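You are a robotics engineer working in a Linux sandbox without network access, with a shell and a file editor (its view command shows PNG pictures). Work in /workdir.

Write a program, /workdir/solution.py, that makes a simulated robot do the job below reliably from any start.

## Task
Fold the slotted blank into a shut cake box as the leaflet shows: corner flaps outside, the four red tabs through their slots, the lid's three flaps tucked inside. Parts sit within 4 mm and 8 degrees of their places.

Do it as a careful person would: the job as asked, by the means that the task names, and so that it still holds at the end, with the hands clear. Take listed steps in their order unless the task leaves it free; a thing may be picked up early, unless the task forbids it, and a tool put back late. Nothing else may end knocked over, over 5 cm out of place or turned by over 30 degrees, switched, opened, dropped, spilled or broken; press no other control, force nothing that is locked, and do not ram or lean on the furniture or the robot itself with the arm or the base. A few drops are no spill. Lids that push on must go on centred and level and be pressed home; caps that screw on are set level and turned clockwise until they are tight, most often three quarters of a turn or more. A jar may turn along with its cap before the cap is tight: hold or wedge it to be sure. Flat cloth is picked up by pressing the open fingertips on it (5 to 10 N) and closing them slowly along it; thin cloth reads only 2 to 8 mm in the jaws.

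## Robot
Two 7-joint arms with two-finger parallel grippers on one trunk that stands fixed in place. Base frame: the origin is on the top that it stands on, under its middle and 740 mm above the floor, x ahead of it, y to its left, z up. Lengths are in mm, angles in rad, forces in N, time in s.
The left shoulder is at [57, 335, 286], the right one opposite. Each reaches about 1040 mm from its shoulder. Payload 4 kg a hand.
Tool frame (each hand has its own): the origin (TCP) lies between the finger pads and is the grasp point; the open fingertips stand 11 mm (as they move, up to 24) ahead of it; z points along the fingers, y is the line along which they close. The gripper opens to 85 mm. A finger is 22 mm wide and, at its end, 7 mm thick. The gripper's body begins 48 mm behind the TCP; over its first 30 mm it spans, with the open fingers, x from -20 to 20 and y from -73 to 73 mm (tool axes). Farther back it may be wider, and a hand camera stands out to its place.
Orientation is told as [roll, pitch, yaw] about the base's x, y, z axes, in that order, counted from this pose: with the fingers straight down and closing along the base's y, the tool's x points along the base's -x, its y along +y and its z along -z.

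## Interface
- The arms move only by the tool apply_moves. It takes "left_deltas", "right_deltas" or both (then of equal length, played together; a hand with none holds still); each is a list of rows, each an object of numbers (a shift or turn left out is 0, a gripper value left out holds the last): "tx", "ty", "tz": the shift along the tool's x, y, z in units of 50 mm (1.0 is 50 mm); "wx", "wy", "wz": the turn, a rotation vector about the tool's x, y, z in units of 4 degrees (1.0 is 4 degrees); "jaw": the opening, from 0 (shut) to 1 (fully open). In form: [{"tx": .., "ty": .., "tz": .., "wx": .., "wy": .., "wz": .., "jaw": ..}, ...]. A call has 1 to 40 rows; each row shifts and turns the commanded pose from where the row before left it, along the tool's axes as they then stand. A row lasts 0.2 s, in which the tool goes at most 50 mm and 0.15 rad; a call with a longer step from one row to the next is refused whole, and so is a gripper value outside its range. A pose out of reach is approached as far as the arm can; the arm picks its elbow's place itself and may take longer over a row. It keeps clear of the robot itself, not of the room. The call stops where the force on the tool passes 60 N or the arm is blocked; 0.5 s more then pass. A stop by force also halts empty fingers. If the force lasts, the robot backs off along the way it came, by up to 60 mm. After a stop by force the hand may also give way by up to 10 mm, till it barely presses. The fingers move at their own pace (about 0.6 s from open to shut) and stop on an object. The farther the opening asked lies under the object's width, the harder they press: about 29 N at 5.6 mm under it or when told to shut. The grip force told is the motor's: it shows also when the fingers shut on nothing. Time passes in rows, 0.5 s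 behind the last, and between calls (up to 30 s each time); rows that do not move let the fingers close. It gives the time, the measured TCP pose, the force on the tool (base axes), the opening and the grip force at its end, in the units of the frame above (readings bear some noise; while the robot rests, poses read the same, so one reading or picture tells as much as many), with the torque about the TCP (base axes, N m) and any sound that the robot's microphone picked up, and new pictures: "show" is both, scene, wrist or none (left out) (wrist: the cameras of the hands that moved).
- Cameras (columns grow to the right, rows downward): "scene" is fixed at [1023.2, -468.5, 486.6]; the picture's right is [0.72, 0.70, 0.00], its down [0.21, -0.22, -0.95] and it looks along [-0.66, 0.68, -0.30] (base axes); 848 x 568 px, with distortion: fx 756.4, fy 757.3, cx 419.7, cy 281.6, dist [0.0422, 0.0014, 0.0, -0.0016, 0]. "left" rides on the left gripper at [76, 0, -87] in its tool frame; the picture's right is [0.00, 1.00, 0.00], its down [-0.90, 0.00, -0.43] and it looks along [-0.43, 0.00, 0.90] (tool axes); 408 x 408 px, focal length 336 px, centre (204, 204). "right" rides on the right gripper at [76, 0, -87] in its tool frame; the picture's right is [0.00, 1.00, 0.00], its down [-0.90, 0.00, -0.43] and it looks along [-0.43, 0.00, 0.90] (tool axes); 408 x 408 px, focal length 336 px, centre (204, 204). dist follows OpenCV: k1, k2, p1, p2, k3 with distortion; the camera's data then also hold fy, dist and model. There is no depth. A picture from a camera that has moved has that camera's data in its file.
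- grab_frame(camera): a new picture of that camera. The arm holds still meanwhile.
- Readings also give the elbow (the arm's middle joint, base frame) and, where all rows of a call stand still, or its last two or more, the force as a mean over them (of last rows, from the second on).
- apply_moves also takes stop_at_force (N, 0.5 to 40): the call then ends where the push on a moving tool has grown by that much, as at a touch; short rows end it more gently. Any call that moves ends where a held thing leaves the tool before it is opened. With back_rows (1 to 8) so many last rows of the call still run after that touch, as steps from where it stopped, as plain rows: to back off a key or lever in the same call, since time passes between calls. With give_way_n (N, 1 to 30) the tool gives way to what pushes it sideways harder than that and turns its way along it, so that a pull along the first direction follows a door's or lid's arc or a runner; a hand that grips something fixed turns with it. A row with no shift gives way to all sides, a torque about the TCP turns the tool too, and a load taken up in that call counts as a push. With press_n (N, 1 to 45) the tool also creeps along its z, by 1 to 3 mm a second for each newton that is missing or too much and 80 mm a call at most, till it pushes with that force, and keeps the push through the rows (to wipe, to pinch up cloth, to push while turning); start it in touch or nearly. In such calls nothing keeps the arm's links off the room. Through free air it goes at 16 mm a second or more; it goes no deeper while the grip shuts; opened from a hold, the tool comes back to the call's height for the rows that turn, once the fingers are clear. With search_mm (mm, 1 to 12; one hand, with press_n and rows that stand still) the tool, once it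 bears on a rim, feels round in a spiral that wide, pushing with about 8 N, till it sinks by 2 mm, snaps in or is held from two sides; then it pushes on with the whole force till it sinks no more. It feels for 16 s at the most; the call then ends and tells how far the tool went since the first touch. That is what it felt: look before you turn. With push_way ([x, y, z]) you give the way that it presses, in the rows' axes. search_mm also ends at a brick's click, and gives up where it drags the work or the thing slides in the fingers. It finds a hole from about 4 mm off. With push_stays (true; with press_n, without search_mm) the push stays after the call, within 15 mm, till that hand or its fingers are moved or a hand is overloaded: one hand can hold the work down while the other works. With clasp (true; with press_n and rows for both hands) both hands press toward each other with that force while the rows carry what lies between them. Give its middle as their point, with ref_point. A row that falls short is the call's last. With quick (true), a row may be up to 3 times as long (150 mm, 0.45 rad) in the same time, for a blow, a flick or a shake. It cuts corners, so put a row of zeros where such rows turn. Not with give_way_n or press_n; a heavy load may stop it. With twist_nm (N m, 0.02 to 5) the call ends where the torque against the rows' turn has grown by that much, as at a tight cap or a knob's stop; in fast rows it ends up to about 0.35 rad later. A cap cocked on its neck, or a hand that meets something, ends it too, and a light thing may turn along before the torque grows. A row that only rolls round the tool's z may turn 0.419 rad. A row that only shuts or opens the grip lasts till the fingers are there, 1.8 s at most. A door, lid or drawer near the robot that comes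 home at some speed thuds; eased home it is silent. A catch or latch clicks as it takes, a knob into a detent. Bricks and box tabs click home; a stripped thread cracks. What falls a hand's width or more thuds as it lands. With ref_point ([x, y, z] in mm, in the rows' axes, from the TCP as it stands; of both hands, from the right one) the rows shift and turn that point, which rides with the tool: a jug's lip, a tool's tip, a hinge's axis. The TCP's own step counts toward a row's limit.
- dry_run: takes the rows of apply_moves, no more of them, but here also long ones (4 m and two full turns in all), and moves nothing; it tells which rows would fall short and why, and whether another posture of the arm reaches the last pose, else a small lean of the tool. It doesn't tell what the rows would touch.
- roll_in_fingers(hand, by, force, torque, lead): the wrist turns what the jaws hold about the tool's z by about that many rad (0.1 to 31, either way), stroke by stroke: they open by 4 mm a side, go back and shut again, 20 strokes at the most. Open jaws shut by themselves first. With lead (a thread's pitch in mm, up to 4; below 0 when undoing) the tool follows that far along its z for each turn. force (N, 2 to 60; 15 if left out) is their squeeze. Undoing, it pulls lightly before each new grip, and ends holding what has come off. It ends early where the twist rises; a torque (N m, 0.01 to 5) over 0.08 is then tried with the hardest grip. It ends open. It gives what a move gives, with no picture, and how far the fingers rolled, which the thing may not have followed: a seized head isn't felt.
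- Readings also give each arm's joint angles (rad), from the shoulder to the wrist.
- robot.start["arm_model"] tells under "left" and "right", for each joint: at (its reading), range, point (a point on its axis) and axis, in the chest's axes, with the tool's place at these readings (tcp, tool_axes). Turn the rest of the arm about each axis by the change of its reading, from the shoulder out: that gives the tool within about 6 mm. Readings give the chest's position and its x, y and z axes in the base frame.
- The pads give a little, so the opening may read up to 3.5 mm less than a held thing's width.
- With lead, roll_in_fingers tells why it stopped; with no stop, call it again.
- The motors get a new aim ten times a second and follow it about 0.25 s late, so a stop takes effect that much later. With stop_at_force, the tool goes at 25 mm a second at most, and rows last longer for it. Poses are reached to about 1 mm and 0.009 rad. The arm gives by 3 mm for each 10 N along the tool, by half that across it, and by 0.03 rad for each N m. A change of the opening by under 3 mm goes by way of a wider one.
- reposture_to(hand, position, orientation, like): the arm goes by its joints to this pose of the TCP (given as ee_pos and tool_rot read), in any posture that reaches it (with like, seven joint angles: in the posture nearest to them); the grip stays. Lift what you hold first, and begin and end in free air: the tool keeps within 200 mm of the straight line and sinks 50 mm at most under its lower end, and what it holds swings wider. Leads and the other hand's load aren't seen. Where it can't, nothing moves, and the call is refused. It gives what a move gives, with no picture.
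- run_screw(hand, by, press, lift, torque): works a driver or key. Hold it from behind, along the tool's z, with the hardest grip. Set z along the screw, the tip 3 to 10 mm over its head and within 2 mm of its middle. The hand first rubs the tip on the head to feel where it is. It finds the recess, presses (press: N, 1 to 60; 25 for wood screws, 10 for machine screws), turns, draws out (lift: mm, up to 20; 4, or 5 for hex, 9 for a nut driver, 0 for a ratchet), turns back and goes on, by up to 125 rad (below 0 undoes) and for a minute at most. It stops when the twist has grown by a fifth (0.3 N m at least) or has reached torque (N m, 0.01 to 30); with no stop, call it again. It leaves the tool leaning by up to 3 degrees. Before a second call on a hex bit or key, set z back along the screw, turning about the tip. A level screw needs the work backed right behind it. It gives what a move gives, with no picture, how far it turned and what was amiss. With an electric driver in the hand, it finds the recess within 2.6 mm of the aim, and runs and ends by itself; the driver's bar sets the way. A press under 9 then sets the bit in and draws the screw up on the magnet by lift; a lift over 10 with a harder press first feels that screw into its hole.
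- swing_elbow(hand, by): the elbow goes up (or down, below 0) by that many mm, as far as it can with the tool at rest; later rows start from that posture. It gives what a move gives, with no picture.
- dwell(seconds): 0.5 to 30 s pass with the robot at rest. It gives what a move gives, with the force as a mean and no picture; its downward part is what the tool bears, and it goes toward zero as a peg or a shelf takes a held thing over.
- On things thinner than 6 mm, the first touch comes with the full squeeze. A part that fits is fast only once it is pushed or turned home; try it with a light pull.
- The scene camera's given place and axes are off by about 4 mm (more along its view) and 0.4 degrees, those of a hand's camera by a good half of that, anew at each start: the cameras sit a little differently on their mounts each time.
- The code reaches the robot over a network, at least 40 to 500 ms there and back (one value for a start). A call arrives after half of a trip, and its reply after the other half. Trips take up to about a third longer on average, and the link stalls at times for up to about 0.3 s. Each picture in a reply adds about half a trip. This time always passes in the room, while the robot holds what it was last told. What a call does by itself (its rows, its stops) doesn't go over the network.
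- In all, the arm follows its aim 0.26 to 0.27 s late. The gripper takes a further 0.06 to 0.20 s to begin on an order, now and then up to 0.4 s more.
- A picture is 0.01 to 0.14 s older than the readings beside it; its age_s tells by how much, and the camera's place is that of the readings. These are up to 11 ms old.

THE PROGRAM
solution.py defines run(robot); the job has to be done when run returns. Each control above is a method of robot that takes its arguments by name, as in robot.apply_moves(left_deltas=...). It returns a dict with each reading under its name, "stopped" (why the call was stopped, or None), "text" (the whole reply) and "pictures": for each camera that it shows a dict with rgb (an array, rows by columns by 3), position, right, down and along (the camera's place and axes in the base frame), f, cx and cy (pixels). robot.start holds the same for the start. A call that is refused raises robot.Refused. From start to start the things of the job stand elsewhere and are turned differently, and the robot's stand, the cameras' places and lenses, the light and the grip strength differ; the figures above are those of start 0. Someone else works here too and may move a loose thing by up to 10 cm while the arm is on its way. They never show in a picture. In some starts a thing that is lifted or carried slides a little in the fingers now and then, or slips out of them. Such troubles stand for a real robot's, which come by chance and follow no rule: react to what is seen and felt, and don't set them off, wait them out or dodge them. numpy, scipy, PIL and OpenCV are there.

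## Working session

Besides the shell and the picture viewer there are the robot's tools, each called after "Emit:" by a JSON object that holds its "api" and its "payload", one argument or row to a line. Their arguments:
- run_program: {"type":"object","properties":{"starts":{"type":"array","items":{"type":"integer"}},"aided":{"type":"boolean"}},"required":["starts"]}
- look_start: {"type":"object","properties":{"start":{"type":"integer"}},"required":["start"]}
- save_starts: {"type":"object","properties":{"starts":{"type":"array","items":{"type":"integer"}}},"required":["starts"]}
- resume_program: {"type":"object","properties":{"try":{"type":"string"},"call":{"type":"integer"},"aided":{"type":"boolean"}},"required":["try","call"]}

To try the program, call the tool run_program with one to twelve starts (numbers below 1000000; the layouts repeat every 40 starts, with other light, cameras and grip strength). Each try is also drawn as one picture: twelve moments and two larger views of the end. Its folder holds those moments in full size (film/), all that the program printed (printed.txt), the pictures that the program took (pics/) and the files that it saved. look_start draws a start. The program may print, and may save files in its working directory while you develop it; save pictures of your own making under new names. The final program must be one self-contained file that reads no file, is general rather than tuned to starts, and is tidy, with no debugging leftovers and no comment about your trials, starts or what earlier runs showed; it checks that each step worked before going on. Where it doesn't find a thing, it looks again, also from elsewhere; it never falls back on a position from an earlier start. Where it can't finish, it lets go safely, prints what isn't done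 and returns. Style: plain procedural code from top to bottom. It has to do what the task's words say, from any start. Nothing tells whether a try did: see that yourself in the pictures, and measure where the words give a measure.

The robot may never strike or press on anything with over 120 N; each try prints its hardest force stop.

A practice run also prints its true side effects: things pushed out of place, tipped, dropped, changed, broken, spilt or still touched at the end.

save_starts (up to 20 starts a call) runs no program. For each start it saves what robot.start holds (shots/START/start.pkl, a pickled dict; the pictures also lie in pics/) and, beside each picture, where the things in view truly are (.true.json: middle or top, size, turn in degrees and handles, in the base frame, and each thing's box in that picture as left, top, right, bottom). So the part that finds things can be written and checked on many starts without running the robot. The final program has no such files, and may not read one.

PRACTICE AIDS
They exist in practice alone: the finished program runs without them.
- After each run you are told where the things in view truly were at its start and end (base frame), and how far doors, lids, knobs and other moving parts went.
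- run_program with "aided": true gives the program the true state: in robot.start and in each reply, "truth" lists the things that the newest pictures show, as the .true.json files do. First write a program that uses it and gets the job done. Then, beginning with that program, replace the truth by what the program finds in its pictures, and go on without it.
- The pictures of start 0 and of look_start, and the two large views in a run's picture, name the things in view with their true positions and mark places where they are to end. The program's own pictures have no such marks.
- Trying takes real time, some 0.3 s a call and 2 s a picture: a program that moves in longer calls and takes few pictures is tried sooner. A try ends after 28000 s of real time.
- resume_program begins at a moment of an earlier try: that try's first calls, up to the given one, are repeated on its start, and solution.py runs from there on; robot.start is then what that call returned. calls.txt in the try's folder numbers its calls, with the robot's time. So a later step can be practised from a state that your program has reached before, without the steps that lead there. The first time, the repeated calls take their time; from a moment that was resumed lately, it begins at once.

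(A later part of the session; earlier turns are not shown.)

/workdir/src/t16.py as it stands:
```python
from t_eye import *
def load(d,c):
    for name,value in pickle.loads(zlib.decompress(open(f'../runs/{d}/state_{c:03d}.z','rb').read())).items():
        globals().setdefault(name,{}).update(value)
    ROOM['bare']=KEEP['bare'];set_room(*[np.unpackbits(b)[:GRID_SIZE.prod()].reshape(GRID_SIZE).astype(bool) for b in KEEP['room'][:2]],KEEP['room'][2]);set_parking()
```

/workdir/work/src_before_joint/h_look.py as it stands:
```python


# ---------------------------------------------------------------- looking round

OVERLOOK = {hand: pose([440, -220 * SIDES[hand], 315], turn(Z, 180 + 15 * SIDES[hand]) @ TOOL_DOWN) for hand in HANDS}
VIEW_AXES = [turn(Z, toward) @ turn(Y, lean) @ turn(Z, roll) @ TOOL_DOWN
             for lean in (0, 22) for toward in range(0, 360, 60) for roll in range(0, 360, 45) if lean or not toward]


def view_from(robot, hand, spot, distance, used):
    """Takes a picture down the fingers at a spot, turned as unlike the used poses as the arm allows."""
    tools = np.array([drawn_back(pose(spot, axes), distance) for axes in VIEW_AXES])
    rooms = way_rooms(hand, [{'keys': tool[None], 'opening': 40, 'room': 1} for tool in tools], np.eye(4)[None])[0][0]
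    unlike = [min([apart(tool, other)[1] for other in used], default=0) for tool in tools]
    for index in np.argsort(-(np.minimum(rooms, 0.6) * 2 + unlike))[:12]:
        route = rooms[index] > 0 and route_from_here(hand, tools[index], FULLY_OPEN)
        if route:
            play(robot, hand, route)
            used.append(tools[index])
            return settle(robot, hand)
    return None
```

```bash
cd /workdir/src; cat h_eye.py h_card.py
```

```text
# ---------------------------------------------------------------- pictures

# Colours as log(red / green), log(blue / green), counted from those of the table's top.
PALETTE = {'table': (0, 0), 'white': (0.05, 0.02), 'floor': (0.10, -0.11), 'card': (0.20, -0.30), 'mast': (0, 0.16)}
NOTHING, TAN, GREEN, RED, PRINTED, CUT = range(6)
CAMERAS = ('scene', *HANDS)
CAMERA_MOUNT = pose([75.7, 0, -86.9], np.array([[0, -0.9027, -0.4303], [1, 0, 0], [0, -0.4303, 0.9027]]))
LENS = {camera: {'tints': np.zeros((200, 200), 'f4'), 'error': np.zeros(6)} for camera in CAMERAS}


def step_up(values, middle, width):
    return np.clip(0.5 + (values - middle) / width, 0, 1)


def tints_of(rgb, blur):
    logs = np.log(cv2.GaussianBlur(rgb, (0, 0), blur) + 4)
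    return logs[..., ::2] - logs[..., 1:2]


def colour_cast(view):
    """The table's colour in a view's camera: the shift that best lays the palette over all that it has seen.
    A hand's camera goes by the spots where the scene camera sees the bare table."""
    usable = ((view['fingers'] | view['arms']) == 0) & (view['rgb'].max(-1) > 35) & (view['rgb'].max(-1) < 250)
    tints, lens = tints_of(view['rgb'], 1.6), LENS[view['camera']]
    if view['camera'] in HANDS:
        pixels, depths = project(view, ROOM['bare'])
        tints, usable = sample(tints, pixels), (sample(usable.astype('f4'), pixels) > 0.9) & (depths > 50)
    lens['tints'] += np.histogram2d(*tints[usable].T, bins=200, range=[(-1, 1)] * 2)[0]
    shares = cv2.GaussianBlur(lens['tints'] + 5 * LENS['scene']['tints'] / LENS['scene']['tints'].sum(), (0, 0), 1) ** 0.4
    match = sum(np.roll(shares, np.rint(-100 * np.array(tint)).astype(int), (0, 1)) * (1 + (name == 'table'))
                for name, tint in PALETTE.items())
    return np.array(np.unravel_index(np.argmax(match), match.shape), 'f4') / 100 - 0.995


def camera_pose(view):
    error = LENS[view['camera']]['error']
    return view['pose'] @ pose(error[:3], Rotation.from_rotvec(error[3:], degrees=True).as_matrix())


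def project(view, points):
    """The pixels of some points, and how far ahead of the camera they lie."""
    camera = camera_pose(view)
    local = (points - camera[:3, 3]) @ camera[:3, :3]
    return view['f'] * local[..., :2] / np.maximum(local[..., 2:], 1) + view['centre'], local[..., 2]


def sample(image, pixels):
    """An image's values at an array of pixels; 0 outside of it."""
    flat = pixels.reshape(-1, 2).astype('f4').clip(-9, 9999)
    rows = np.pad(flat, ((0, 512 - len(flat) % 512), (0, 0))).reshape(-1, 512, 2)
    values = cv2.remap(image, rows, None, cv2.INTER_LINEAR)
    return values.reshape(-1, *image.shape[2:])[:len(flat)].reshape(*pixels.shape[:-1], *image.shape[2:])


def finger_mask(view, hand):
    """The pixels that a hand's fingers and their links cover."""
    mask, half, tip = np.zeros(view['rgb'].shape[:2], 'u1'), ARM[hand]['gap'] / 2, fingertips_ahead(ARM[hand]['gap'])
    finger = [(11.5, half - 1, tip + 0.5), (11.5, half + 8, tip + 0.5), (13, half + 14, tip - 9), (13, half + 16, tip - 46),
              (11.5, half - 1, tip - 46)]
    links = [(20, half, tip - 44), (20, half + 20, tip - 44), (20, 74, tip - 80), (20, 0, tip - 84)]
    for part, side in itertools.product((finger, links), (1, -1)):
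        corners = [(face * x, side * y, z) for x, y, z in part for face in (1, -1)]
        pixels, depths = project(view, moved(ARM[hand]['measured'], corners))
        if depths.min() > 10:
            cv2.fillConvexPoly(mask, cv2.convexHull(np.rint(pixels).astype('i4')), 1)
    return mask


def ball_mask(view, centres, radii):
    mask = np.zeros(view['rgb'].shape[:2], 'u1')
    for pixel, depth, radius in zip(*project(view, centres), radii):
        if depth > radius + 5:
            stretch = np.sqrt(1 + ((pixel - view['centre']) ** 2).sum() / view['f'] ** 2)
            size = stretch * view['f'] * radius / np.sqrt(depth ** 2 - radius ** 2)
            if stretch < 2.5:
                cv2.circle(mask, pixel.astype(int).tolist(), int(size), 1, -1)
    return mask


def take_view(picture, camera):
    """A picture without its distortion, with the camera's data and with what the robot hides of it."""
    rgb, f, centre = np.ascontiguousarray(picture['rgb']), picture['f'], np.array([picture['cx'], picture['cy']])
    if picture.get('dist') is not None:
        lens = [np.array([[f, 0, centre[0]], [0, fy, centre[1]], [0, 0, 1]]) for fy in (picture['fy'], f)]
        rgb = cv2.undistort(rgb, lens[0], np.array(picture['dist'], float), None, lens[1])
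    view = {'camera': camera, 'f': f, 'centre': centre - 0.5, 'rgb': rgb.astype('f4'),
            'pose': pose(picture['position'], np.column_stack([picture[name] for name in ('right', 'down', 'along')]))}
    if camera in HANDS:
        view['pose'][:3, 3] = (ARM[camera]['measured'] @ CAMERA_MOUNT)[:3, 3]
    view['fingers'] = finger_mask(view, 'left') | finger_mask(view, 'right')
    for name, margin in (('arms', 5), ('solid', -12)):
        view[name] = np.max([ball_mask(view, standing_balls(hand)[FINGER_BALLS - 2:], RADII[FINGER_BALLS - 2:] + margin)
                             for hand in HANDS if hand != camera], 0)
    view['solid'] |= ball_mask(view, BASE_BALLS, np.full(len(BASE_BALLS), 46))
    return view


def develop(view):
    """Adds how much each pixel looks like card, like the table or like the floor, and whether it is in plain sight."""
    cast = colour_cast(view)
    soft, (warm, blue) = tints_of(view['rgb'], 1.6) - cast, np.moveaxis(tints_of(view['rgb'], 0.7) - cast, -1, 0)
    free = 1 - view['fingers']
    red, green = free * step_up(warm, 0.55, 0.3), free * step_up(-warm, 0.3, 0.3)
    tan = free * step_up(1.55 * warm - 2.3 * blue, 0.67, 0.3) * (1 - red) * (1 - green)
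    lit = free * (1 - view['solid']) * (view['rgb'][..., 1] > 30 + 35 * view['arms']) * (LENS[view['camera']]['tints'].sum() > 90)
    for name, reach in (('table', 0.024), ('floor', 0.035)):
        view[name] = lit * step_up(-np.linalg.norm(soft - np.float32(PALETTE[name]), axis=-1), -reach, 0.012)
    screened = ball_mask(view, ROOM['screens'], np.full(len(ROOM['screens']), 1.8 * CELL))
    hidden, view['maybe cloth'] = view['fingers'] | view['arms'] | screened, green * screened
    view['looks'] = np.dstack([1 - tan - green - red, tan, green, red])
    view['open'] = np.maximum.reduce([1 - hidden, view['table'], view['floor'], 1 - view['looks'][..., NOTHING]])
    if view['camera'] == 'scene':
        pixels, depths = project(view, GRID[:, :, 0])
        ROOM['bare'] = GRID[:, :, 0][ndimage.binary_erosion((sample(view['table'], pixels) > 0.9) & (depths > 50))]
    return view


# ---------------------------------------------------------------- seeing the card

NAMES = list(PANELS)
CREASES = NAMES[1:]
LOCKING = ['front wall', 'back wall'] + [name for name in CREASES if 'corner' in name]
ALIKE = [{TAN, PRINTED}, {GREEN, PRINTED}, {TAN, CUT}, {PRINTED, CUT}]
DISTINCT = np.array([[a != b and {a, b} not in ALIKE for a in range(CUT + 1)] for b in range(CUT + 1)])
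HALF_THICK = 0.8
CANVAS_LOW, CANVAS_SIZE, CANVAS_SCALE = np.array([-75, -65]), np.array([780, 760]), 4
MIDDLES = np.array([DOTS[name].mean(0) for name in NAMES], 'f4')


def paint(name):
    """A panel's looks on its inner face, on its outer face and on its cut edge."""
    faces = np.zeros((3, *CANVAS_SIZE[::-1]), 'u1')
    outline = np.array(PANELS[name][4])
    holes = [[(y, 8.7), (y + 7.7, 8.7), (y + 7.7, 30.3), (y, 30.3)] for y in (-32.9, 25.2) if name in ('left wall', 'right wall')]
    holes += [[(9 * np.cos(a), 66.2 - 7 * np.sin(a)) for a in np.linspace(0, np.pi, 9)]] * (name == 'front wall')
    for face, look in zip(faces, (TAN, {'base': TAN, 'lid': PRINTED, 'back wall': PRINTED}.get(name, GREEN), CUT)):
        for polygon, value in [(outline, look)] + [(hole, NOTHING) for hole in holes]:
            cv2.fillPoly(face, [np.rint((np.array(polygon) - CANVAS_LOW) * CANVAS_SCALE).astype('i4')], value)
    if name.endswith('tab'):
        faces[:2, ndimage.binary_erosion(faces[2], iterations=CANVAS_SCALE) & np.roll(faces[2] > 0, 11, 0)] = RED
    return faces


def rim(name):
    """Points on a panel's outline, the outline's direction there, and the number of each point's side."""
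    corners, rows = np.pad(np.array(PANELS[name][4], float), ((0, 0), (0, 1))), []
    for side, (a, b) in enumerate(zip(corners, np.roll(corners, -1, 0))):
        count = int(np.linalg.norm(b - a) / 4) + 1
        rows += [(*(a + (b - a) * share), *unit(b - a), side) for share in (np.arange(count) + 0.5) / count]
    return np.array(rows)


def rides_on(name, crease):
    return name == crease or name != 'base' and rides_on(PANELS[name][0], crease)


FACES = np.array([paint(name) for name in NAMES])
RIM = np.vstack([np.pad(rim(name), ((0, 0), (0, 1)), constant_values=index) for index, name in enumerate(NAMES)])
RIM_PANEL = RIM[:, 7].astype(int)
RIM_SIDE = 10 * RIM_PANEL + RIM[:, 6].astype(int)
RIDES = np.array([[rides_on(name, crease) for crease in CREASES] for name in NAMES], int)


def frames_at(place, shape):
    return on_table(place) @ np.array(list(panel_frames(shape).values()))


def cast(view, pixels, frames, panels=np.arange(len(NAMES))):
    """What these pixels should show of some panels, and how far ahead of the camera it lies."""
    local = (np.linalg.inv(frames[panels]) @ camera_pose(view)).astype('f4')
    rays = np.pad((pixels.reshape(-1, 2) - view['centre']) / view['f'], ((0, 0), (0, 1)), constant_values=1).astype('f4')
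    looks, depths, dark_inside = np.zeros(len(rays), 'u1'), np.full(len(rays), np.inf, 'f4'), BOX['shape']['lid'] > 75
    for panel, camera in zip(panels, local):
        eye, ways = camera[:3, 3], rays @ camera[:3, :3].T
        outer = int(eye[2] < 0)
        near, far = ((HALF_THICK * sign * (1 - 2 * outer) - eye[2]) / (ways[:, 2] + 1e-9) for sign in (1, -1))
        closest = ways @ (MIDDLES[panel] - eye) / (ways ** 2).sum(1)
        for face, depth in ((2 if dark_inside and not outer else outer, near), (2, np.minimum(np.maximum(closest, near), far))):
            spots = (eye[:2] + depth[:, None] * ways[:, :2] - CANVAS_LOW) * CANVAS_SCALE + 0.5
            hits = np.flatnonzero((depth > 0) & (depth < depths) & (spots > 0).all(1) & (spots < CANVAS_SIZE).all(1))
            shown = FACES[panel, face, spots[hits, 1].astype(int), spots[hits, 0].astype(int)]
            hits = hits[shown > 0]
            looks[hits], depths[hits] = shown[shown > 0], depth[hits]
    return looks.reshape(pixels.shape[:-1]), depths.reshape(pixels.shape[:-1])


def likeness(view, pixels, plain=1.0):
    """How well some pixels fit each look. Those that show neither card, table nor floor fit no card by so much."""
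    looks = sample(view['looks'], pixels)
    if plain < 1:
        looks[..., NOTHING] = np.maximum(sample(view['table'], pixels) + sample(view['floor'], pixels),
                                         plain * looks[..., NOTHING] * sample(view['open'], pixels))
    either = looks[..., TAN, None] + looks[..., GREEN, None]
    return np.concatenate([looks, either, np.maximum(either, plain)], -1)


def picked(scores, looks):
    return np.take_along_axis(scores, looks[..., None].astype(int), -1)[..., 0]


def lid_lies_flat(shape):
    return shape['tipped'] == shape['back wall']


def with_crease(shape, crease, angle):
    """A shape with one crease turned. Only the tabs can keep some creases near the square, and then they
    are square. While the lid lies on the table, the back crease tips the tray."""
    angle = 90 if crease in LOCKING and angle > 81 else 0 if crease == 'back wall' and angle < 10 else min(max(angle, -2), 128)
    return {**shape, crease: angle, **({'tipped': angle} if crease == 'back wall' and lid_lies_flat(shape) else {})}


def riders(crease):
    """The way in which each panel goes round with a crease: 1, 0 or -1."""
    return RIDES[:, CREASES.index(crease)] - 1 * (crease == 'back wall' and lid_lies_flat(BOX['shape']))


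def is_fixed(crease):
    """Whether a tab or the table holds a crease at the angle believed."""
    shape = BOX['shape']
    return (crease in LOCKING and shape[crease] == 90 or crease == 'lid' and lid_lies_flat(shape)
            or crease == 'back wall' and shape[crease] == 0)


# What is believed, as one vector with a covariance: the place, the creases, and each camera's error.
FIRST_CAMERA = 3 + len(CREASES)
FIRST_DOUBT = np.r_[8, 8, 4, [1.5] * len(CREASES), [4, 4, 7, 0.4, 0.4, 0.4], [2.5, 2.5, 2.5, 0.25, 0.25, 0.25] * 2]
DRIFT = np.r_[0.2, 0.2, 0.1, [0.4] * len(CREASES), [0.1, 0.1, 0.1, 0.01, 0.01, 0.01] * 3]
DOUBT = {'covariance': np.diag(FIRST_DOUBT ** 2), 'unseen': {}}
ANGLES = np.arange(0.0, 130, 3)


def belief():
    return np.r_[BOX['place'], [BOX['shape'][name] for name in CREASES], *[LENS[camera]['error'] for camera in CAMERAS]]


def believe(vector):
    BOX['place'] = vector[:3].copy()
    for crease, angle in zip(CREASES, vector[3:FIRST_CAMERA].tolist()):
        if not is_fixed(crease):
            BOX['shape'] = with_crease(BOX['shape'], crease, angle)
    for camera, error in zip(CAMERAS, vector[FIRST_CAMERA:].reshape(-1, 6)):
        LENS[camera]['error'] = error.copy()


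def doubt(mm=0.0, creases=()):
    """Widens the doubt about the place, and marks creases as having to be seen anew."""
    extra = np.r_[mm, mm, mm / 2, [8 if name in creases else min(mm, 2) for name in CREASES], [0] * 18]
    DOUBT['covariance'] = DOUBT['covariance'] + np.diag(extra ** 2)
    DOUBT['unseen'].update({name: np.zeros(len(ANGLES)) for name in CREASES if name in creases})


def too_small(view):
    return [name for name in CREASES if name.endswith('tab') and view['camera'] == 'scene']


def visible_edges(view, skipped=()):
    """Points on the card's edges that a view should show: their pixels and normals, the looks expected across
    them, how the belief moves them, and their weights."""
    frames, camera = frames_at(BOX['place'], BOX['shape']), camera_pose(view)
    points = moved(frames[RIM_PANEL], RIM[:, None, :3])[:, 0]
    pixels, depths = project(view, points)
    along = project(view, moved(frames[RIM_PANEL], RIM[:, None, :3] + RIM[:, None, 3:6])[:, 0])[0] - pixels
    normals = unit(along[:, ::-1] * [1, -1])
    shown = (depths > 40) & (sample(view['open'], pixels[:, None] + np.array([[-5], [0], [5]]) * normals[:, None]).min(1) > 0.5)
    shown &= np.linalg.norm(along, axis=1) * depths / view['f'] > 0.2
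    shown &= ~np.any([riders(name)[RIM_PANEL] for name in (*skipped, *too_small(view))], 0)
    shown[shown] = cast(view, pixels[shown], frames)[1] > depths[shown] - 5
    expected = np.zeros((len(points), 15), 'u1')
    expected[shown] = cast(view, pixels[shown, None] + np.linspace(-3.5, 3.5, 15)[:, None] * normals[shown, None], frames)[0]
    shown &= DISTINCT[expected[:, :, None], expected[:, None]].mean((1, 2)) > 0.25
    points, pixels, depths, normals, expected = (array[shown] for array in (points, pixels, depths, normals, expected))
    local = (points - camera[:3, 3]) @ camera[:3, :3]
    pull = np.c_[normals, -(normals * local[:, :2]).sum(1) / depths] * (view['f'] / depths)[:, None]
    push, jacobian = pull @ camera[:3, :3].T, np.zeros((len(points), len(FIRST_DOUBT)))
    jacobian[:, :3] = np.c_[push[:, :2], np.radians(np.cross(points - [*BOX['place'][:2], 0], push)[:, 2])]
    for index, (crease, frame) in enumerate(zip(CREASES, frames[1:]), 3):
        turning = np.cross(points - frame[:3, 3], push) @ np.cross(frame[:3, 1], frame[:3, 2])
        jacobian[:, index] = np.radians(turning) * riders(crease)[RIM_PANEL[shown]] * (not is_fixed(crease))
    first = FIRST_CAMERA + 6 * CAMERAS.index(view['camera'])
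    jacobian[:, first:first + 6] = np.c_[-pull, np.radians(np.cross(pull, local))]
    sharing = np.bincount(RIM_SIDE[shown])[RIM_SIDE[shown]]
    return pixels, normals, expected, jacobian, 1 / (0.5 ** 2 + sharing * (0.3 ** 2 + (0.35 * view['f'] / depths) ** 2))


def match_profiles(view, pixels, normals, expected, reach):
    """Slides the looks expected across some edges along their normals. Colours tell which edge it is; as
    they bleed into shadows, the contrast then tells just where it lies. Returns offsets, and which were found."""
    steps = np.arange(-2 * reach - 6, 2 * reach + 7) / 2
    lines = pixels[:, None] + np.arange(-2 * reach - 13, 2 * reach + 14)[:, None] / 2 * normals[:, None]
    scores = likeness(view, lines)
    match = np.mean([picked(scores[:, k:k + len(steps)], expected[:, k, None]) for k in range(15)], 0)
    rough = np.argmax(match - 0.12 * np.abs(steps) / reach, 1)
    colours = np.lib.stride_tricks.sliding_window_view(sample(view['rgb'], lines), 15, 1)
    parts = (expected[..., None] == np.arange(CUT + 1)).astype('f4')
    parts = (parts - parts.mean(1, keepdims=True)) / np.sqrt(parts.sum(1, keepdims=True) + 0.5)
    contrast = np.sqrt(((colours @ parts[:, None]) ** 2).sum((2, 3)))
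    near = (np.abs(steps - steps[rough, None]) <= 3) & (match > match.max(1, keepdims=True) - 0.35)
    best = np.argmax(contrast * near, 1).clip(1, len(steps) - 2)
    before, peak, after = contrast[np.arange(len(best))[:, None], best[:, None] + [-1, 0, 1]].T
    offsets = steps[best] + 0.25 * ((after - before) / np.maximum(2 * peak - before - after, 1e-3)).clip(-2, 2)
    return offsets, (match.max(1) > 0.72) & (peak >= np.maximum(before, after)) & (peak > 8) & (np.abs(offsets) < reach)


def fit_edges(view, prior, reaches, skipped=()):
    """Moves the belief to suit a view's edges. Returns the new covariance, and which edge points then fit."""
    trust = np.linalg.inv(DOUBT['covariance'])
    for reach in reaches:
        *profiles, jacobian, weights = visible_edges(view, skipped)
        offsets, found = match_profiles(view, *profiles, reach)
        change, start = np.zeros(len(prior)), belief()
        for scale in np.geomspace(reach, 1 + reach / 8, 6):
            firm = weights * found / (1 + ((offsets - jacobian @ change) / scale) ** 2) ** 2
            sureness = trust + jacobian.T * firm @ jacobian
            change = np.linalg.solve(sureness, jacobian.T @ (firm * offsets) + trust @ (prior - start))
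        believe(start + change)
    return np.linalg.inv(sureness), found & (np.abs(offsets - jacobian @ change) < 1.8)


def pixels_round(view, points, most):
    """A grid over the part of a view that some points take up, and the area that each grid point stands for."""
    pixels, depths = project(view, points)
    size = np.array(view['open'].shape[::-1]) - 1
    low, high = (pixels.min(0) - 3).clip(0, size), (pixels.max(0) + 3).clip(0, size)
    step = max(1.0, np.sqrt(np.prod(high - low) / most))
    grid = np.moveaxis(np.mgrid[low[0]:high[0]:step, low[1]:high[1]:step], 0, -1).reshape(-1, 2)
    return grid[:len(grid) * (depths.min() > 20)], step ** 2


def scan_crease(view, crease):
    """For each angle of a crease, how many of a view's pixels would show what they do."""
    moving = np.flatnonzero(riders(crease))
    sweep = [frames_at(BOX['place'], with_crease(BOX['shape'], crease, angle)) for angle in ANGLES]
    reached = np.vstack([moved(frames[panel], DOTS[NAMES[panel]][::2]) for frames in sweep[::4] for panel in moving])
    pixels, area = pixels_round(view, reached, 3000)
    scores = likeness(view, pixels, 0.4 * (view['camera'] in HANDS))
    scores[:, NOTHING] = np.maximum(scores[:, NOTHING], sample(view['maybe cloth'], pixels))
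    others, behind = cast(view, pixels, sweep[0], np.flatnonzero(riders(crease) == 0))
    drawn = [cast(view, pixels, frames, moving) for frames in sweep]
    return area * np.array([picked(scores, np.where(depths < behind, looks, others)).sum() for looks, depths in drawn])


def scan_creases(view):
    """Turns each crease to the angle that the pictures speak for. Returns those that were turned."""
    turned = []
    for crease in CREASES:
        if crease == 'lid' and is_fixed(crease) or crease in too_small(view):
            continue
        scores, off = scan_crease(view, crease), angles_off(crease)
        if crease in DOUBT['unseen']:
            scores = DOUBT['unseen'][crease] = DOUBT['unseen'][crease] + scores
        slack = 4 + 250 / DOTS[crease][:, 1].max()
        needed = 30 + 0.05 * np.ptp(scores) if crease in DOUBT['unseen'] else 80 + 270 * (view['camera'] in HANDS) + 0.25 * np.ptp(scores)
        if scores.max() - scores[off <= slack].max() > needed:
            best = ANGLES[np.argmax(scores - 0.002 * np.ptp(scores) * off)]
            note('      scan', view['camera'], crease, '%.0f -> %.0f' % (BOX['shape'][crease], best), 'gain %.0f of %.0f' % (scores.max() - scores[off <= slack].max(), np.ptp(scores)))
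            BOX['shape'] = with_crease(BOX['shape'], crease, float(best))
            doubt(0, [crease])
            DOUBT['unseen'][crease] = scores
            turned.append(crease)
    return turned


def angles_off(crease):
    """How far from the belief each of the scanned angles would put a crease."""
    return np.abs([with_crease(BOX['shape'], crease, angle)[crease] - BOX['shape'][crease] for angle in ANGLES])


def crease_is_plain(crease):
    """Whether the pictures rule out every far angle of a crease and pin its edges down."""
    scores, length = DOUBT['unseen'][crease], DOTS[crease][:, 1].max()
    off, index = angles_off(crease), 3 + CREASES.index(crease)
    spread = np.sqrt(DOUBT['covariance'][index, index]) * (not is_fixed(crease))
    return scores[off < 5].max() - scores[off > 12 + 300 / length].max() > 30 and spread < 0.6 + 50 / length


def agreement(view):
    """How many pixels in the card's outline show what they should, and how many something else for sure."""
    pixels, area = pixels_round(view, moved(on_table(BOX['place']), card_dots(BOX['shape'])[::3]), 6000)
    looks, scores = cast(view, pixels, frames_at(BOX['place'], BOX['shape']))[0], likeness(view, pixels, 0)
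    agree = picked(scores, looks)[looks > 0].sum()
    return area * agree, area * (scores[looks > 0, :PRINTED].sum() - agree)


def observe(view, scan):
    """Takes a view into the belief, unless it gainsays it. Returns whether it did."""
    prior, before = belief(), (dict(BOX['shape']), dict(DOUBT['unseen']))
    DOUBT['covariance'] = DOUBT['covariance'] + np.diag(DRIFT ** 2)
    fit_edges(view, prior, (18, 8), DOUBT['unseen'])
    for crease in scan_creases(view) if scan else ():
        prior[3 + CREASES.index(crease)] = BOX['shape'][crease]
    covariance, fitting = fit_edges(view, prior, (10, 5, 3))
    agree, clash = agreement(view)
    note_fit(view, fitting, agree, clash)
    if clash > 0.1 * agree + 150 or fitting.sum() < 0.4 * len(fitting) - 12:
        believe(prior)
        BOX['shape'], DOUBT['unseen'] = before
        return False
    DOUBT['covariance'] = covariance
    DOUBT['unseen'] = {crease: scores for crease, scores in DOUBT['unseen'].items() if not crease_is_plain(crease)}
    return True
```

```bash
cd /workdir/src; cat h_room.py h_look.py; cat sm; cat t25.py
```

```text
# ---------------------------------------------------------------- seeing the room
#
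# The table stands in a corner, with a wall along its back and one at its right end.
# A shelf with a bracket at each end hangs on the wall at its back.

TABLE_HALF = np.array([625, 400])
SHELF_HEIGHT, SHELF_DEPTH = 738, 340
THINGS_HEIGHT = 280


def in_walls(local, margin=0):
    """Whether points in the table's frame lie in the walls, the shelf or its brackets."""
    x, ahead, under = local[..., 0] + margin, TABLE_HALF[1] - local[..., 1] - margin, SHELF_HEIGHT - local[..., 2] - margin
    return ((ahead < 0) | (x > TABLE_HALF[0]) | (ahead < SHELF_DEPTH) & (under < 0)
            | (np.abs(local[..., 0]) > TABLE_HALF[0] - 50) & (ahead + under < 220))


def find_table(views):
    """The pose of the table's top: x along it, y toward its back."""
    plane = 8.0 * (np.moveaxis(np.mgrid[:321, :321][::-1], 0, -1) - 160)
    top, beside, colours = np.zeros(plane.shape[:2], 'f4'), np.zeros(plane.shape[:2], 'f4'), np.zeros((*plane.shape[:2], 4))
    for view in views:
        pixels, depths = project(view, np.pad(plane, ((0, 0), (0, 0), (0, 1))))
        pixels[depths < 50] = -9
        table, floor, seen, looks = (sample(view[name], pixels) for name in ('table', 'floor', 'open', 'looks'))
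        top = np.maximum(top, ndimage.grey_opening(table, 4))
        beside = np.maximum(beside, np.maximum(floor, 0.05 * seen * looks[..., NOTHING]))
        colours += looks
    votes = np.dstack([top - beside * (1 - top), top - (20 * beside).clip(0, 1) * (1 - top)])
    feet, best = np.array([[0, 0], SHOULDER['left'][:2], SHOULDER['right'][:2]]), (-np.inf, None)
    for yaw in range(180):
        turned = cv2.warpAffine(votes, cv2.getRotationMatrix2D((160, 160), yaw, 1), (321, 321))
        inner, exact, outer = (cv2.boxFilter(turned, -1, ((TABLE_HALF // 4 | 1) + rim).tolist(), normalize=False,
                                             borderType=cv2.BORDER_CONSTANT) for rim in (-6, 0, 6))
        scores = exact[..., 0] + (2 * exact - inner - outer)[..., 1]
        for foot in feet @ turn(Z, yaw)[:2, :2]:
            scores[(np.abs(plane - foot) > TABLE_HALF - 20).any(-1)] = -np.inf
        if scores.max() > best[0]:
            best = scores.max(), on_table([0, 0, yaw]) @ pose([*plane.reshape(-1, 2)[np.argmax(scores)], 0])
    local = (plane - best[1][:2, 3]) @ best[1][:2, :2]
    on_top = (np.abs(local) < TABLE_HALF).all(-1)
    # The green things stand farther back than the blank.
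    ahead, behind = (np.average(local[..., 1], weights=on_top * colours[..., look] + 1e-9) for look in (TAN, GREEN))
    return best[1] @ on_table([0, 0, 180 * (ahead > behind)])


def large_parts(region, size):
    labels = ndimage.label(region)[0]
    return region & (np.bincount(labels.ravel()) > size)[labels]


def clear_pixels(view, with_blank):
    """The pixels that look all the way to the table, the floor or the blank, with the narrow shadows between them."""
    clear = view['table'] + view['floor'] > 0.5
    if with_blank:
        pixels = np.moveaxis(np.indices(clear.shape, 'f4')[::-1], 0, -1)
        clear |= (cast(view, pixels, frames_at(BOX['place'], BOX['shape']))[0] > 0) & (view['looks'][..., NOTHING] < 0.5)
    bright = view['rgb'][..., 1] > np.percentile(view['rgb'][..., 1][clear], 60) if clear.any() else True
    clear = large_parts(ndimage.binary_opening(clear, iterations=2), 2500)
    narrow = ndimage.binary_closing(clear, iterations=4) | ndimage.binary_closing(clear, iterations=12) & ~bright
    return ndimage.binary_erosion(clear | narrow & (view['fingers'] == 0), iterations=3).astype('f4')


def map_room(views, with_blank, hands):
    """Finds the table, and counts as filled what stands on it and no view sees through, unless the robot is there.
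    What several views have in sight may also overhang."""
    ROOM['screens'] = thinned(GRID[np.abs(gap_to_stand(GRID)) < 6], 2 * CELL)
    views = [develop(view) for view in views]
    local = moved(np.linalg.inv(find_table(views)).astype('f4'), GRID)
    table = (np.abs(local[:, :, 0, :2]) < TABLE_HALF - 10).all(-1)
    things = table[..., None] & (GRID[..., 2] < THINGS_HEIGHT)
    cells = GRID[things]
    filled, seen = np.ones(len(cells), bool), np.zeros(len(cells))
    for view in views:
        pixels, depths = project(view, cells)
        filled &= (sample(clear_pixels(view, any(view is other for other in with_blank)), pixels) < 0.9) | (depths < 30)
        seen += (sample(view['open'], pixels) > 0.9) & (depths > 30)
    filled &= (gap_to_stand(cells) > 110) | (seen > 1) & (gap_to_stand(cells) > 25)
    for centre in hands:
        filled &= (np.linalg.norm(cells[:, :2] - centre[:2], axis=1) > 75) | (cells[:, 2] < centre[2] - 30)
    if with_blank:
        filled &= cKDTree(moved(on_table(BOX['place']), card_dots(BOX['shape']))).query(cells, distance_upper_bound=30)[0] > 14
    watched = np.zeros_like(things)
    watched[things] = seen > 1
    things[things] = filled
    for level in range(1, GRID_SIZE[2]):
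        under = things[..., level - 1]
        things[..., level] &= under | watched[..., level] & ndimage.binary_dilation(under)
    things = large_parts(things, 60)
    note_room(local, things, views)
    set_room(in_walls(local), things, table)
    set_parking()


# ---------------------------------------------------------------- looking for the blank, and at it

VIEW_AXES = [turn(Z, toward) @ turn(Y, lean) @ turn(Z, roll) @ TOOL_DOWN
             for lean in (0, 22) for toward in range(0, 360, 60) for roll in range(0, 360, 45) if lean or not toward]
SURVEY_SPOTS = ((230, 150), (60, 190), (420, 130))
FACE_SPOTS = np.argwhere(FACES[:, 2, 8::44, 8::44])


def place_match(view, place, shifts):
    """How much of the card's visible surface fits a view, with the blank shifted from a place by each of some shifts."""
    frames, eye = frames_at(place, BOX['shape'])[FACE_SPOTS[:, 0]], camera_pose(view)[:3, 3]
    spots = np.pad(CANVAS_LOW + (8 + 44 * FACE_SPOTS[:, :0:-1]) / CANVAS_SCALE, ((0, 0), (0, 1)))
    points = moved(frames, spots[:, None])[:, 0]
    pixels, depths = project(view, points)
    looks, nearest = cast(view, pixels, frames_at(place, BOX['shape']))
    shown = (nearest > depths - 4) & (looks > 0) & (depths > 60)
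    weights = np.abs((unit(points - eye) * frames[:, :3, 2]).sum(1))[shown]
    scores = likeness(view, project(view, points[shown] + shifts[:, None])[0], 0.15)
    return (2 * picked(scores, looks[None, shown]) - scores[..., :PRINTED].sum(-1)) @ weights


def likely_places(views, near, reach, step, yaws, count):
    """The places on a grid that fit the views best, each turned well away from the others."""
    shifts = np.array(list(itertools.product(*[np.arange(-reach, reach + 1, step)] * 2, [0])), 'f4')
    scores = np.array([sum(place_match(view, [*near[:2], yaw], shifts) for view in views) for yaw in yaws])
    places = []
    for _ in range(count):
        yaw, shift = np.unravel_index(np.argmax(scores), scores.shape)
        places.append(np.array([*near[:2] + shifts[shift, :2], yaws[yaw]]))
        scores[np.abs(wrap(yaws - yaws[yaw])) < 30] = -np.inf
    return places


def tannest_spot(views):
    spots = GRID[:, :, 0]
    tan = sum(sample(view['looks'], project(view, spots)[0])[..., TAN] for view in views).clip(0, 1) * (ROOM['table'][..., 0] > 0)
    return spots[np.unravel_index(np.argmax(ndimage.gaussian_filter(tan, 8)), tan.shape)]


def find_blank(views, guesses):
    """Searches the views for the blank, in the shapes and near the places guessed. Returns whether it was found."""
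    errors, covariance, found = np.concatenate([LENS[camera]['error'] for camera in CAMERAS]), DOUBT['covariance'].copy(), []
    covariance[:3], covariance[:, :3] = 0, 0
    covariance[:3, :3] = np.diag(FIRST_DOUBT[:3] ** 2)
    for near, shape in guesses:
        BOX['shape'] = dict(shape)
        for place in likely_places(views, near, 156, 13, np.arange(0.0, 360, 8), 3):
            BOX['shape'], DOUBT['covariance'] = dict(shape), covariance
            BOX['place'] = likely_places(views, place, 20, 4, place[2] + np.arange(-8, 9, 2), 1)[0]
            believe(np.r_[belief()[:FIRST_CAMERA], errors])
            start, score = (BOX['place'], dict(shape)), 0
            for view in views:
                DOUBT['covariance'], fitting = fit_edges(view, belief(), (14, 7, 3), DOUBT['unseen'])
                score += fitting.sum() - 0.4 * (~fitting).sum()
            note('      candidate', BOX['place'].round(), shape['tipped'], round(score))
            found.append((score, *start))
            believe(np.r_[belief()[:FIRST_CAMERA], errors])
    score, BOX['place'], BOX['shape'] = max(found, key=lambda candidate: candidate[0])
    DOUBT['covariance'] = covariance
    return score > 40 and sum(observe(view, True) for view in views) > len(views) / 2


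def scene_view(robot):
    return develop(take_view(robot.grab_frame(camera='scene')['pictures']['scene'], 'scene'))


def hand_view(robot, hand):
    return develop(take_view(settle(robot, hand), hand))


def view_poses(hand, spot, distance):
    """The tool poses that an arm can take to look down its fingers at a spot, and the room that it has there."""
    tools = np.array([drawn_back(pose(spot, axes), distance) for axes in VIEW_AXES])
    rooms = tool_rooms(hand, tools, hand)
    if BOX['place'] is not None:
        dots = moved(on_table(BOX['place']), card_dots(BOX['shape'])[::3])
        rooms = np.minimum(rooms, (gap_to_dots(tools, FULLY_OPEN, dots) - 20) / 20)
    return tools[rooms > 0.2], rooms[rooms > 0.2].clip(0, 0.7)


def unlike(tools, used):
    return np.array([min([apart(tool, other)[1] for other in used], default=0) for tool in tools])


def view_from(robot, hand, spot, distance, used):
    """A view of a spot, turned as unlike the used poses as the arm allows; None if it is out of reach."""
    tools, rooms = view_poses(hand, spot, distance)
    for tool in tools[np.argsort(-2 * rooms - unlike(tools, used).clip(0, 2))[:3]]:
        if try_travel(robot, hand, tool, FULLY_OPEN):
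            used.append(tool)
            return hand_view(robot, hand)
    return None


def look_round(robot, spots, distance):
    """Views of some spots by whichever hands can get there, and the scene camera's with both hands parked."""
    views = []
    for hand in HANDS:
        used = [ARM[hand]['parking']]
        views += [hand_view(robot, hand)] + [view_from(robot, hand, spot, distance, used) for spot in spots[hand]]
        park(robot, hand)
    return [scene_view(robot)] + [view for view in views if view]


def survey(robot, views, guesses):
    """Looks round the table, finds the blank and maps the room."""
    hands = [ARM[hand]['measured'][:3, 3] for hand in HANDS]
    for shift in (0, 60, -50):
        park_both(robot)
        fresh = look_round(robot, {hand: [np.array([x + shift, -SIDES[hand] * (y + shift), 0]) for x, y in SURVEY_SPOTS]
                                   for hand in HANDS}, 335)
        views, fresh = views + fresh, [develop(view) for view in fresh]
        best = sorted(fresh, key=lambda view: -(view['camera'] == 'scene') - view['looks'][..., TAN].mean())[:4]
        found = find_blank(best, guesses + [(tannest_spot(fresh), BOX['shape'])])
        map_room(views, fresh * found, hands)
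        if found:
            return park_both(robot)
    raise RuntimeError('the blank was not found')


def calibrate(robot, hand):
    """Looks at the blank from several sides, which tells how the hand's camera sits on its mount."""
    used = LENS[hand].setdefault('sides', [])
    for distance in (260, 140, 260, 140)[len(used):]:
        view = view_from(robot, hand, moved(on_table(BOX['place']), [[0, 30, 0]])[0], distance, used)
        if view and not observe(view, False):
            raise RuntimeError('the blank is not where it was')
    park(robot, hand)


def aim(robot, hand):
    """Finds the blank anew from just above it."""
    place = BOX['place']
    doubt(2)
    if not observe(hand_view(robot, hand), False) or np.abs(BOX['place'] - place).max() > 10:
        raise RuntimeError('the blank is not where it was')


def inspect(robot, hand):
    doubt(1.5)
    observe(hand_view(robot, hand), True)


def look_closer(robot, crease, used):
    """Takes the view that promises to tell most about a crease. Returns whether it suits the belief."""
    index, best = 3 + CREASES.index(crease), (np.inf, None, None)
    spot = moved(frames_at(BOX['place'], BOX['shape'])[index - 2], [MIDDLES[index - 2]])[0]
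    if crease == 'back wall' and lid_lies_flat(BOX['shape']):
        spot, index = np.array([*BOX['place'][:2], 60]), 3 + CREASES.index('front wall')
    for hand in HANDS:
        tools, rooms = view_poses(hand, spot, 130)
        for tool, room, novel in list(zip(tools, rooms, unlike(tools, used)))[::len(tools) // 20 + 1]:
            view = {'camera': hand, 'pose': tool @ CAMERA_MOUNT, 'f': 336, 'centre': 204, 'open': np.ones((330, 408), 'f4')}
            jacobian, weights = visible_edges(view)[3:]
            variance = np.linalg.inv(np.diag(1 / FIRST_DOUBT ** 2 / 9) + jacobian.T * weights @ jacobian)[index, index]
            best = min(best, (np.log(variance) - min(novel, 1.2) - room, hand, tool), key=lambda choice: choice[0])
    _, hand, tool = best
    used += [tool] * bool(hand)
    if not hand or not try_travel(robot, hand, tool, FULLY_OPEN):
        return True
    doubt(0.5)
    suits = observe(hand_view(robot, hand), True)
    park(robot, hand)
    return suits


def take_stock(robot, guesses):
    """With the hands parked, finds the blank again and looks at every crease that is still in doubt."""
    doubt(1)
    guesses, view = [(BOX['place'], BOX['shape'])] + guesses, scene_view(robot)
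    if not observe(view, True):
        if not find_blank([view] + [hand_view(robot, hand) for hand in HANDS], guesses):
            BOX['place'], BOX['shape'] = guesses[0]
            survey(robot, [], guesses)
    used, misfits = [], 0
    while DOUBT['unseen'] and len(used) < 6:
        crease = min(DOUBT['unseen'], key=CREASES.index)
        for _ in range(2):
            if crease in DOUBT['unseen']:
                misfits += not look_closer(robot, crease, used)
        DOUBT['unseen'].pop(crease, None)
        if misfits > 1:
            return survey(robot, [], guesses)
    DOUBT['unseen'].clear()
#!/usr/bin/env python
"""sm RUN : one compact line per job for each start of a run"""
import sys,glob,re
S={'side_wall_job':'W','tab_job':'t','loosen_flap_job':'o','front_corner_job':'F','back_corner_job':'B','lid_flap_job':'D','set_down_job':'S','lid_job':'L'}
for d in sorted(sum([glob.glob(f'/workdir/runs/{r}*') for r in sys.argv[1:]],[])):
    out=[];last=None;true='';n={'scan':0,'MISFIT':0,'REFUSED':0,'look_closer':0,'FORCE':0,'resync':0};real=''
    for l in open(d+'/log.txt'):
        w=l.split()
        if len(w)<3: continue
        for k in n: n[k]+=k in w
        if w[2] in S:
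            part=w[3:-2];last=''.join(x[0] for x in part);out.append(f'{S[w[2]]}{w[0]}:{last}')
            if w[2]=='set_down_job': last='bw'
        elif w[2]=='carry': out.append('>' if 'pinch' in w else '~')
        elif 'click' in l and out: out[-1]+='*'
        elif w[2] in('TRUE','STATE'):
            if w[2]=='STATE': real=w[-1];seen=l
            else: true=l
            m=last and re.search(r' %s(-?\d+)'%last,l)
            if m and (w[2]=='TRUE' or not true): out[-1]+=m.group(1);last=None
        elif w[2]=='TROUBLE': out.append('!%s[%s]'%(w[0],' '.join(w[3:])[:60]))
        elif w[2]=='room' and len(out)>0: out.append('SURVEY')
        elif 'Error' in l: out.append(l.strip()[:80])
    print('##',d.split('/')[-1],' '.join(out),{k:v for k,v in n.items() if v},'real',real);print('   ',(true or seen).split(']')[-1].strip())
from t_eye import *
import t_eye
exec(open('i_run.py').read(),t_eye.__dict__)
G=t_eye.__dict__;OUT=[]
G['note']=lambda *a,**k:0;G['checkpoint']=lambda r:0;G['calibrate']=lambda *a:0
S={'side_wall_job':'W','tab_job':'t','loosen_flap_job':'o','front_corner_job':'F','back_corner_job':'B','lid_flap_job':'D','set_down_job':'S','lid_job':'L','push_home_job':'P'}
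def carry_out(robot,job,plan):
    if 'tipped' in job['changes']: BOX['place']=place_of(on_table(BOX['place'])@on_table(job['shift']))
    BOX['shape']={**BOX['shape'],**job['changes']};OUT.append('%s%.1f'%(S[CUR[0].__name__],plan['score']))
def relocate(robot,stages,shunned):
    t=time.time()
    for hand,way,track in plan_carry(BOX['shape'],BOX['place'],stages,shunned):
        BOX['place']=track[-1];OUT.append('>' if way['turns'] else '~')
    OUT.append('(%.0f,%.0f,%.0f|%.0fs)'%(*BOX['place'][:2],wrap(BOX['place'][2]),time.time()-t))
G.update(carry_out=carry_out,relocate=relocate);CUR=[0];adv=G['advance']
def advance(r,make,*a): CUR[0]=make;return adv(r,make,*a)
G['advance']=advance
def room(n):
    BOX.update(place=None,shape=dict(FLAT));s,views=start(n);ROOM['screens']=thinned(GRID[np.abs(gap_to_stand(GRID))<6],2*CELL)
    T=find_table([develop(v) for v in views]);local=moved(np.linalg.inv(T).astype('f4'),GRID);table=(np.abs(local[:,:,0,:2])<TABLE_HALF-10).all(-1)
    filled=(GRID[...,0]<-60)&(GRID[...,2]<280)&(gap_to_stand(GRID)>110)|(GRID[...,0]<-130)&(GRID[...,2]<280);th=things(n%40)
    for t in th.values():
        if 'leaflet' in t['name']:
            L=(GRID-[t['centre'][0],t['centre'][1],0])@turn(Z,t['yaw']);filled|=(np.abs(L[...,0])<228)&(np.abs(L[...,1])<115)&(L[...,2]<np.clip((L[...,1]+125)*1.8,10,280))
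        if 'shirt' in t['name']: filled|=(np.hypot(GRID[...,0]-t['centre'][0],GRID[...,1]-t['centre'][1])<135)&(GRID[...,2]<150)
    b=th['sturdy cake box'];BOX['place']=np.array([*b['centre'][:2],b['yaw']],float)
    filled&=table[...,None];filled[filled]=cKDTree(moved(on_table(BOX['place']),card_dots(FLAT))).query(GRID[filled],distance_upper_bound=30)[0]>14
    set_room(in_walls(local),filled,table);set_parking();return place_of(np.linalg.inv(T))
if __name__=='__main__':
  for n in map(int,sys.argv[1:]):
    t=time.time();o=room(n);OUT.clear();G['WORK'].update(tries={},shunned=[],snags=0)
    try: G['fold_box'](None)
    except RuntimeError as e: OUT.append('FAIL '+str(e))
    print(n,o.round(),'L' if ARM['left']['leans back'] else '','carries',sum(x in'>~' for x in OUT),' '.join(OUT),'%.0fs'%(time.time()-t),flush=True)
```

```bash
cd /workdir/src; cat dev_log.py; cat lg; cat t24.py; cat ed.py
```

```text
# ---------------------------------------------------------------- DEV logging and resuming
import base64, pickle, zlib, time, traceback
from scipy.optimize import least_squares
np.set_printoptions(suppress=True, precision=2, linewidth=200)
DEV = {'calls': 0, 'time': 0, 'saved': -1, 'log': open('log.txt', 'w'), 'true': None, 'now': {}, 'maps': 0, 'legs': 0, 't0': time.time()}
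KEEP = {}
PIVOT = {'left wall': 0, 'right wall': 0, 'front wall': 0, 'back wall': 0, 'lid': 0, 'tuck flap': 0}
PIVOT.update({n: 33.9 for n in PANELS if 'corner' in n})


def note(*words, loud=None):
    line = '%3d %4.0f ' % (DEV['calls'], DEV['time']) + ' '.join(map(str, words))
    DEV['log'].write(line + '\n'); DEV['log'].flush()
    if loud:
        print(line)


def brief(name):
    return ''.join(w[0] for w in name.split())


def angles(shape):
    return ' '.join('%s%.0f' % (brief(n), a) for n, a in shape.items())


def note_heard(reply):
    for hand in HANDS:
        if np.linalg.norm(reply[hand + '_wrist_force']) > 33: note('      FORCE', hand, reply[hand + '_wrist_force'])
    for line in reply['text'].split('\n'):
        if 'heard' in line: note('   ', line)


def note_way(ways, *name):
    ways[-1]['name'] = name


def note_fit(view, fitting, agree, clash):
    DEV['fit'] = '%d/%d clash %.2f' % (fitting.sum(), len(fitting), clash / max(agree, 1))


def note_room(local, things, views):
    DEV['maps'] += 1
    h = (things * (GRID[..., 2] + 10)).max(2)
    im = np.dstack([(np.abs(local[:, :, 0, :2]) < TABLE_HALF).all(-1) * 90, h * .9, h * .9]).astype('u1')
    im[in_walls(local[:, :, 10])], im[gap_to_stand(GRID[:, :, 5]) < 0] = 60, (255, 0, 255)
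    if BOX['place'] is not None:
        for x, y, _ in np.rint((moved(on_table(BOX['place']), card_dots(BOX['shape'])) - GRID_LOW) / CELL).astype(int): im[x, y] = (0, 140, 255)
    cv2.imwrite('map%d.png' % DEV['maps'], cv2.resize(im[::-1, ::-1], None, fx=3, fy=3, interpolation=0))
    note('room', len(views), 'views, origin in table frame', local[35, 75, 0].round(), 'yaw %.0f' % np.degrees(np.arctan2(*(local[36, 75, 0] - local[35, 75, 0])[1::-1])))


def note_leg(hand, joints, reply):
    note_heard(reply)
    off = np.abs(ARM[hand]['joints'] - joints).max()
    if off > 0.1 or reply['stopped']: note('      leg', hand, 'off %.2f' % off, (ARM[hand]['joints'] - joints).round(2), reply['stopped'])


def note_route(hand, route, postures):
    if len(postures) > 3: note('      route', hand, len(route), len(postures))


def from_truth(truth):
    seen = {t['name'][16:] or 'box': t for t in truth if 'sturdy' in t['name']}
    DEV['now'].update({n: t['now'] for n, t in seen.items() if 'now' in t})
    shape = {**BOX['shape'], **DEV['now']}
    names = [n for n in seen if n in PIVOT]
    def miss(p):
        frames = panel_frames({**shape, 'tipped': p[3]})
        spots = [moved(on_table(p[:3]) @ frames[n], [[PIVOT[n], 0, 0]])[0] - seen[n]['pivot'] for n in names]
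        if 'box' in seen:
            spots.append(moved(on_table(p[:3]) @ frames['base'], [[0, 0, 0]])[0] - seen['box']['centre'])
        return np.r_[np.ravel(spots), 0.001 * (p - first)]
    if DEV['true'] is None and 'box' in seen:
        DEV['true'] = np.array([*seen['box']['centre'][:2], seen['box']['yaw'], BOX['shape']['tipped']]) if not RESUME else np.r_[BOX['place'], BOX['shape']['tipped']]
    if DEV['true'] is not None and len(names) > 2:
        first = DEV['true']
        DEV['true'] = least_squares(miss, first).x


class Counted:
    def __init__(self, robot):
        self.robot, self.start, self.Refused = robot, robot.start, robot.Refused
        DEV['reply'] = robot.start

    def __getattr__(self, name):
        def call(*a, **k):
            DEV['calls'] += 1
            reply = getattr(self.robot, name)(*a, **k)
            DEV['time'] = reply.get('time', DEV['time'])
            DEV['reply'] = reply
            return reply
        return call


def checkpoint(robot):
    if DEV['saved'] != DEV['calls']:
        DEV['saved'], KEEP['bare'] = DEV['calls'], ROOM['bare']
        state = {name: globals()[name] for name in ('ARM', 'BOX', 'KEEP', 'LENS', 'DOUBT')}
        open('state_%03d.z' % DEV['calls'], 'wb').write(zlib.compress(pickle.dumps(state)))
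        note('STATE', BOX['place'].round(), angles(BOX['shape']), 'real %.0f' % (time.time() - DEV['t0']))
        if DEV['now']: note(' TRUE', DEV['true'].round(), angles({n: DEV['now'][n] for n in FLAT if n in DEV['now']}))


plain = {name: globals()[name] for name in ('run', 'wake_up', 'set_room', 'take_view', 'observe')}


def take_view(picture, camera):
    if 'truth' in DEV['reply']: from_truth(DEV['reply']['truth'])
    shot = dict(camera=camera, picture={**picture, 'rgb': cv2.imencode('.png', picture['rgb'])[1].tobytes()}, place=BOX['place'], shape=dict(BOX['shape']),
                true=DEV['true'], now=dict(DEV['now']), call=DEV['calls'], kind=traceback.extract_stack()[-3].name,
                arms={h: {k: v for k, v in ARM[h].items() if k != 'way'} for h in HANDS},
                errors={c: LENS[c]['error'] for c in CAMERAS}, doubt=DOUBT)
    pickle.dump(shot, open('shot_%03d_%s.pkl' % (DEV['calls'], camera), 'wb'))
    return plain['take_view'](picture, camera)


def observe(view, scan):
    before, ok = BOX['place'], plain['observe'](view, scan)
    words = [traceback.extract_stack()[-2].name, view['camera'], 'ok' if ok else 'MISFIT', DEV['fit'], 'shift', (BOX['place'] - before).round(1)]
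    if DEV['true'] is not None:
        error = BOX['place'] - DEV['true'][:3]
        error[2] = wrap(error[2])
        words += ['err', error.round(1), angles({n: BOX['shape'][n] - a for n, a in DEV['now'].items() if abs(BOX['shape'][n] - a) > 3 + 3 * ('tab' in n)})]
    note('    see', *words, *(['unseen', *map(brief, DOUBT['unseen'])] * bool(DOUBT['unseen'])))
    return ok


def set_room(walls, things, table):
    KEEP['room'] = (np.packbits(walls), np.packbits(things), table)
    plain['set_room'](walls, things, table)


def restore(state):
    for name, value in pickle.loads(zlib.decompress(state)).items():
        globals()[name].update(value)
    ROOM['bare'] = KEEP['bare']
    set_room(*[np.unpackbits(bits)[:GRID_SIZE.prod()].reshape(GRID_SIZE).astype(bool) for bits in KEEP['room'][:2]], KEEP['room'][2])
    set_parking()


def wake_up(robot):
    if not RESUME:
        return plain['wake_up'](robot)
    DEV['calls'] = DEV['saved'] = RESUME[0]
    restore(base64.b64decode(RESUME[1]))


def run(robot):
    try:
        plain['run'](Counted(robot))
    except Exception:
        note(traceback.format_exc()[-1500:], loud=True)
    if BOX['place'] is not None: note('end', angles(BOX['shape']), loud=True)
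#!/bin/bash
# lg DIR [from call] [to call] : brief log
awk -v a=${2:-0} -v b=${3:-9999} '$1+0>=a && $1+0<=b' /workdir/runs/$1/log.txt | grep -v " see \| leg \|route\|STATE\|candidate\|posture" | sed 's/ corner flap/ cf/; s/  */ /g' | cut -c1-150
from t16 import *
import t_eye
t_eye.note=lambda *a,**k:0
def overlay(d,c,st):
    load(d,st)
    f=glob.glob(f'../runs/{d}/shot_{c:03d}_*.pkl')[0];s=shot(f);BOX.update(place=s['true'][:3].copy(),shape={**s['shape'],**{n:a for n,a in s['now'].items()}})
    for n in LOCKING: BOX['shape']=with_crease(BOX['shape'],n,BOX['shape'][n])
    BOX['shape']['tipped']=s['shape']['tipped']
    for k in CAMERAS: LENS[k]['error']=s['errors'][k]
    v=develop(take_view(s['picture'],s['camera']));DOUBT['unseen']={};doubt(2)
    fit_edges(v,belief(),(10,5,3));px,nm,ex,J,w=visible_edges(v);off,found=match_profiles(v,px,nm,ex,3);ok=found&(abs(off)<1.8)
    im=np.clip(v['rgb'][...,::-1]*1.3,0,255).astype('u1');k=816/im.shape[0] if s['camera']!='scene' else 1.2;im=cv2.resize(im,None,fx=k,fy=k)
    for p,o in zip(px,ok): cv2.circle(im,(int((p[0]+.5)*k),int((p[1]+.5)*k)),2,(0,255,255) if o else (0,0,255),-1)
    import collections
    cnt=collections.Counter((''.join('NTGRPC'[i] for i in sorted(set(e))),bool(o)) for e,o in zip(ex,ok));print(d,c,{k:(cnt[k,True],cnt[k,False]) for k in sorted({k for k,_ in cnt})})
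    return cv2.resize(im,(int(im.shape[1]*560/im.shape[0]),560))
if __name__=='__main__':
    cv2.imwrite('../work/v.png',np.vstack([np.hstack([overlay('042_start28',898,882),overlay('042_start28',918,882),overlay('042_start11',508,476)]),cv2.resize(np.hstack([overlay('042_start28',580,569),overlay('042_start28',615,608)]),(1680,672))]))
def sub(f,a,b,n=1):
    s=open(f).read();assert a in s,(f,a);open(f,'w').write(s.replace(a,b) if n==0 else s.replace(a,b,n))
def between(f,a,b,new):
    s=open(f).read();i=s.index(a);j=s.index(b,i) if b else len(s);open(f,'w').write(s[:i]+new+s[j:])
```

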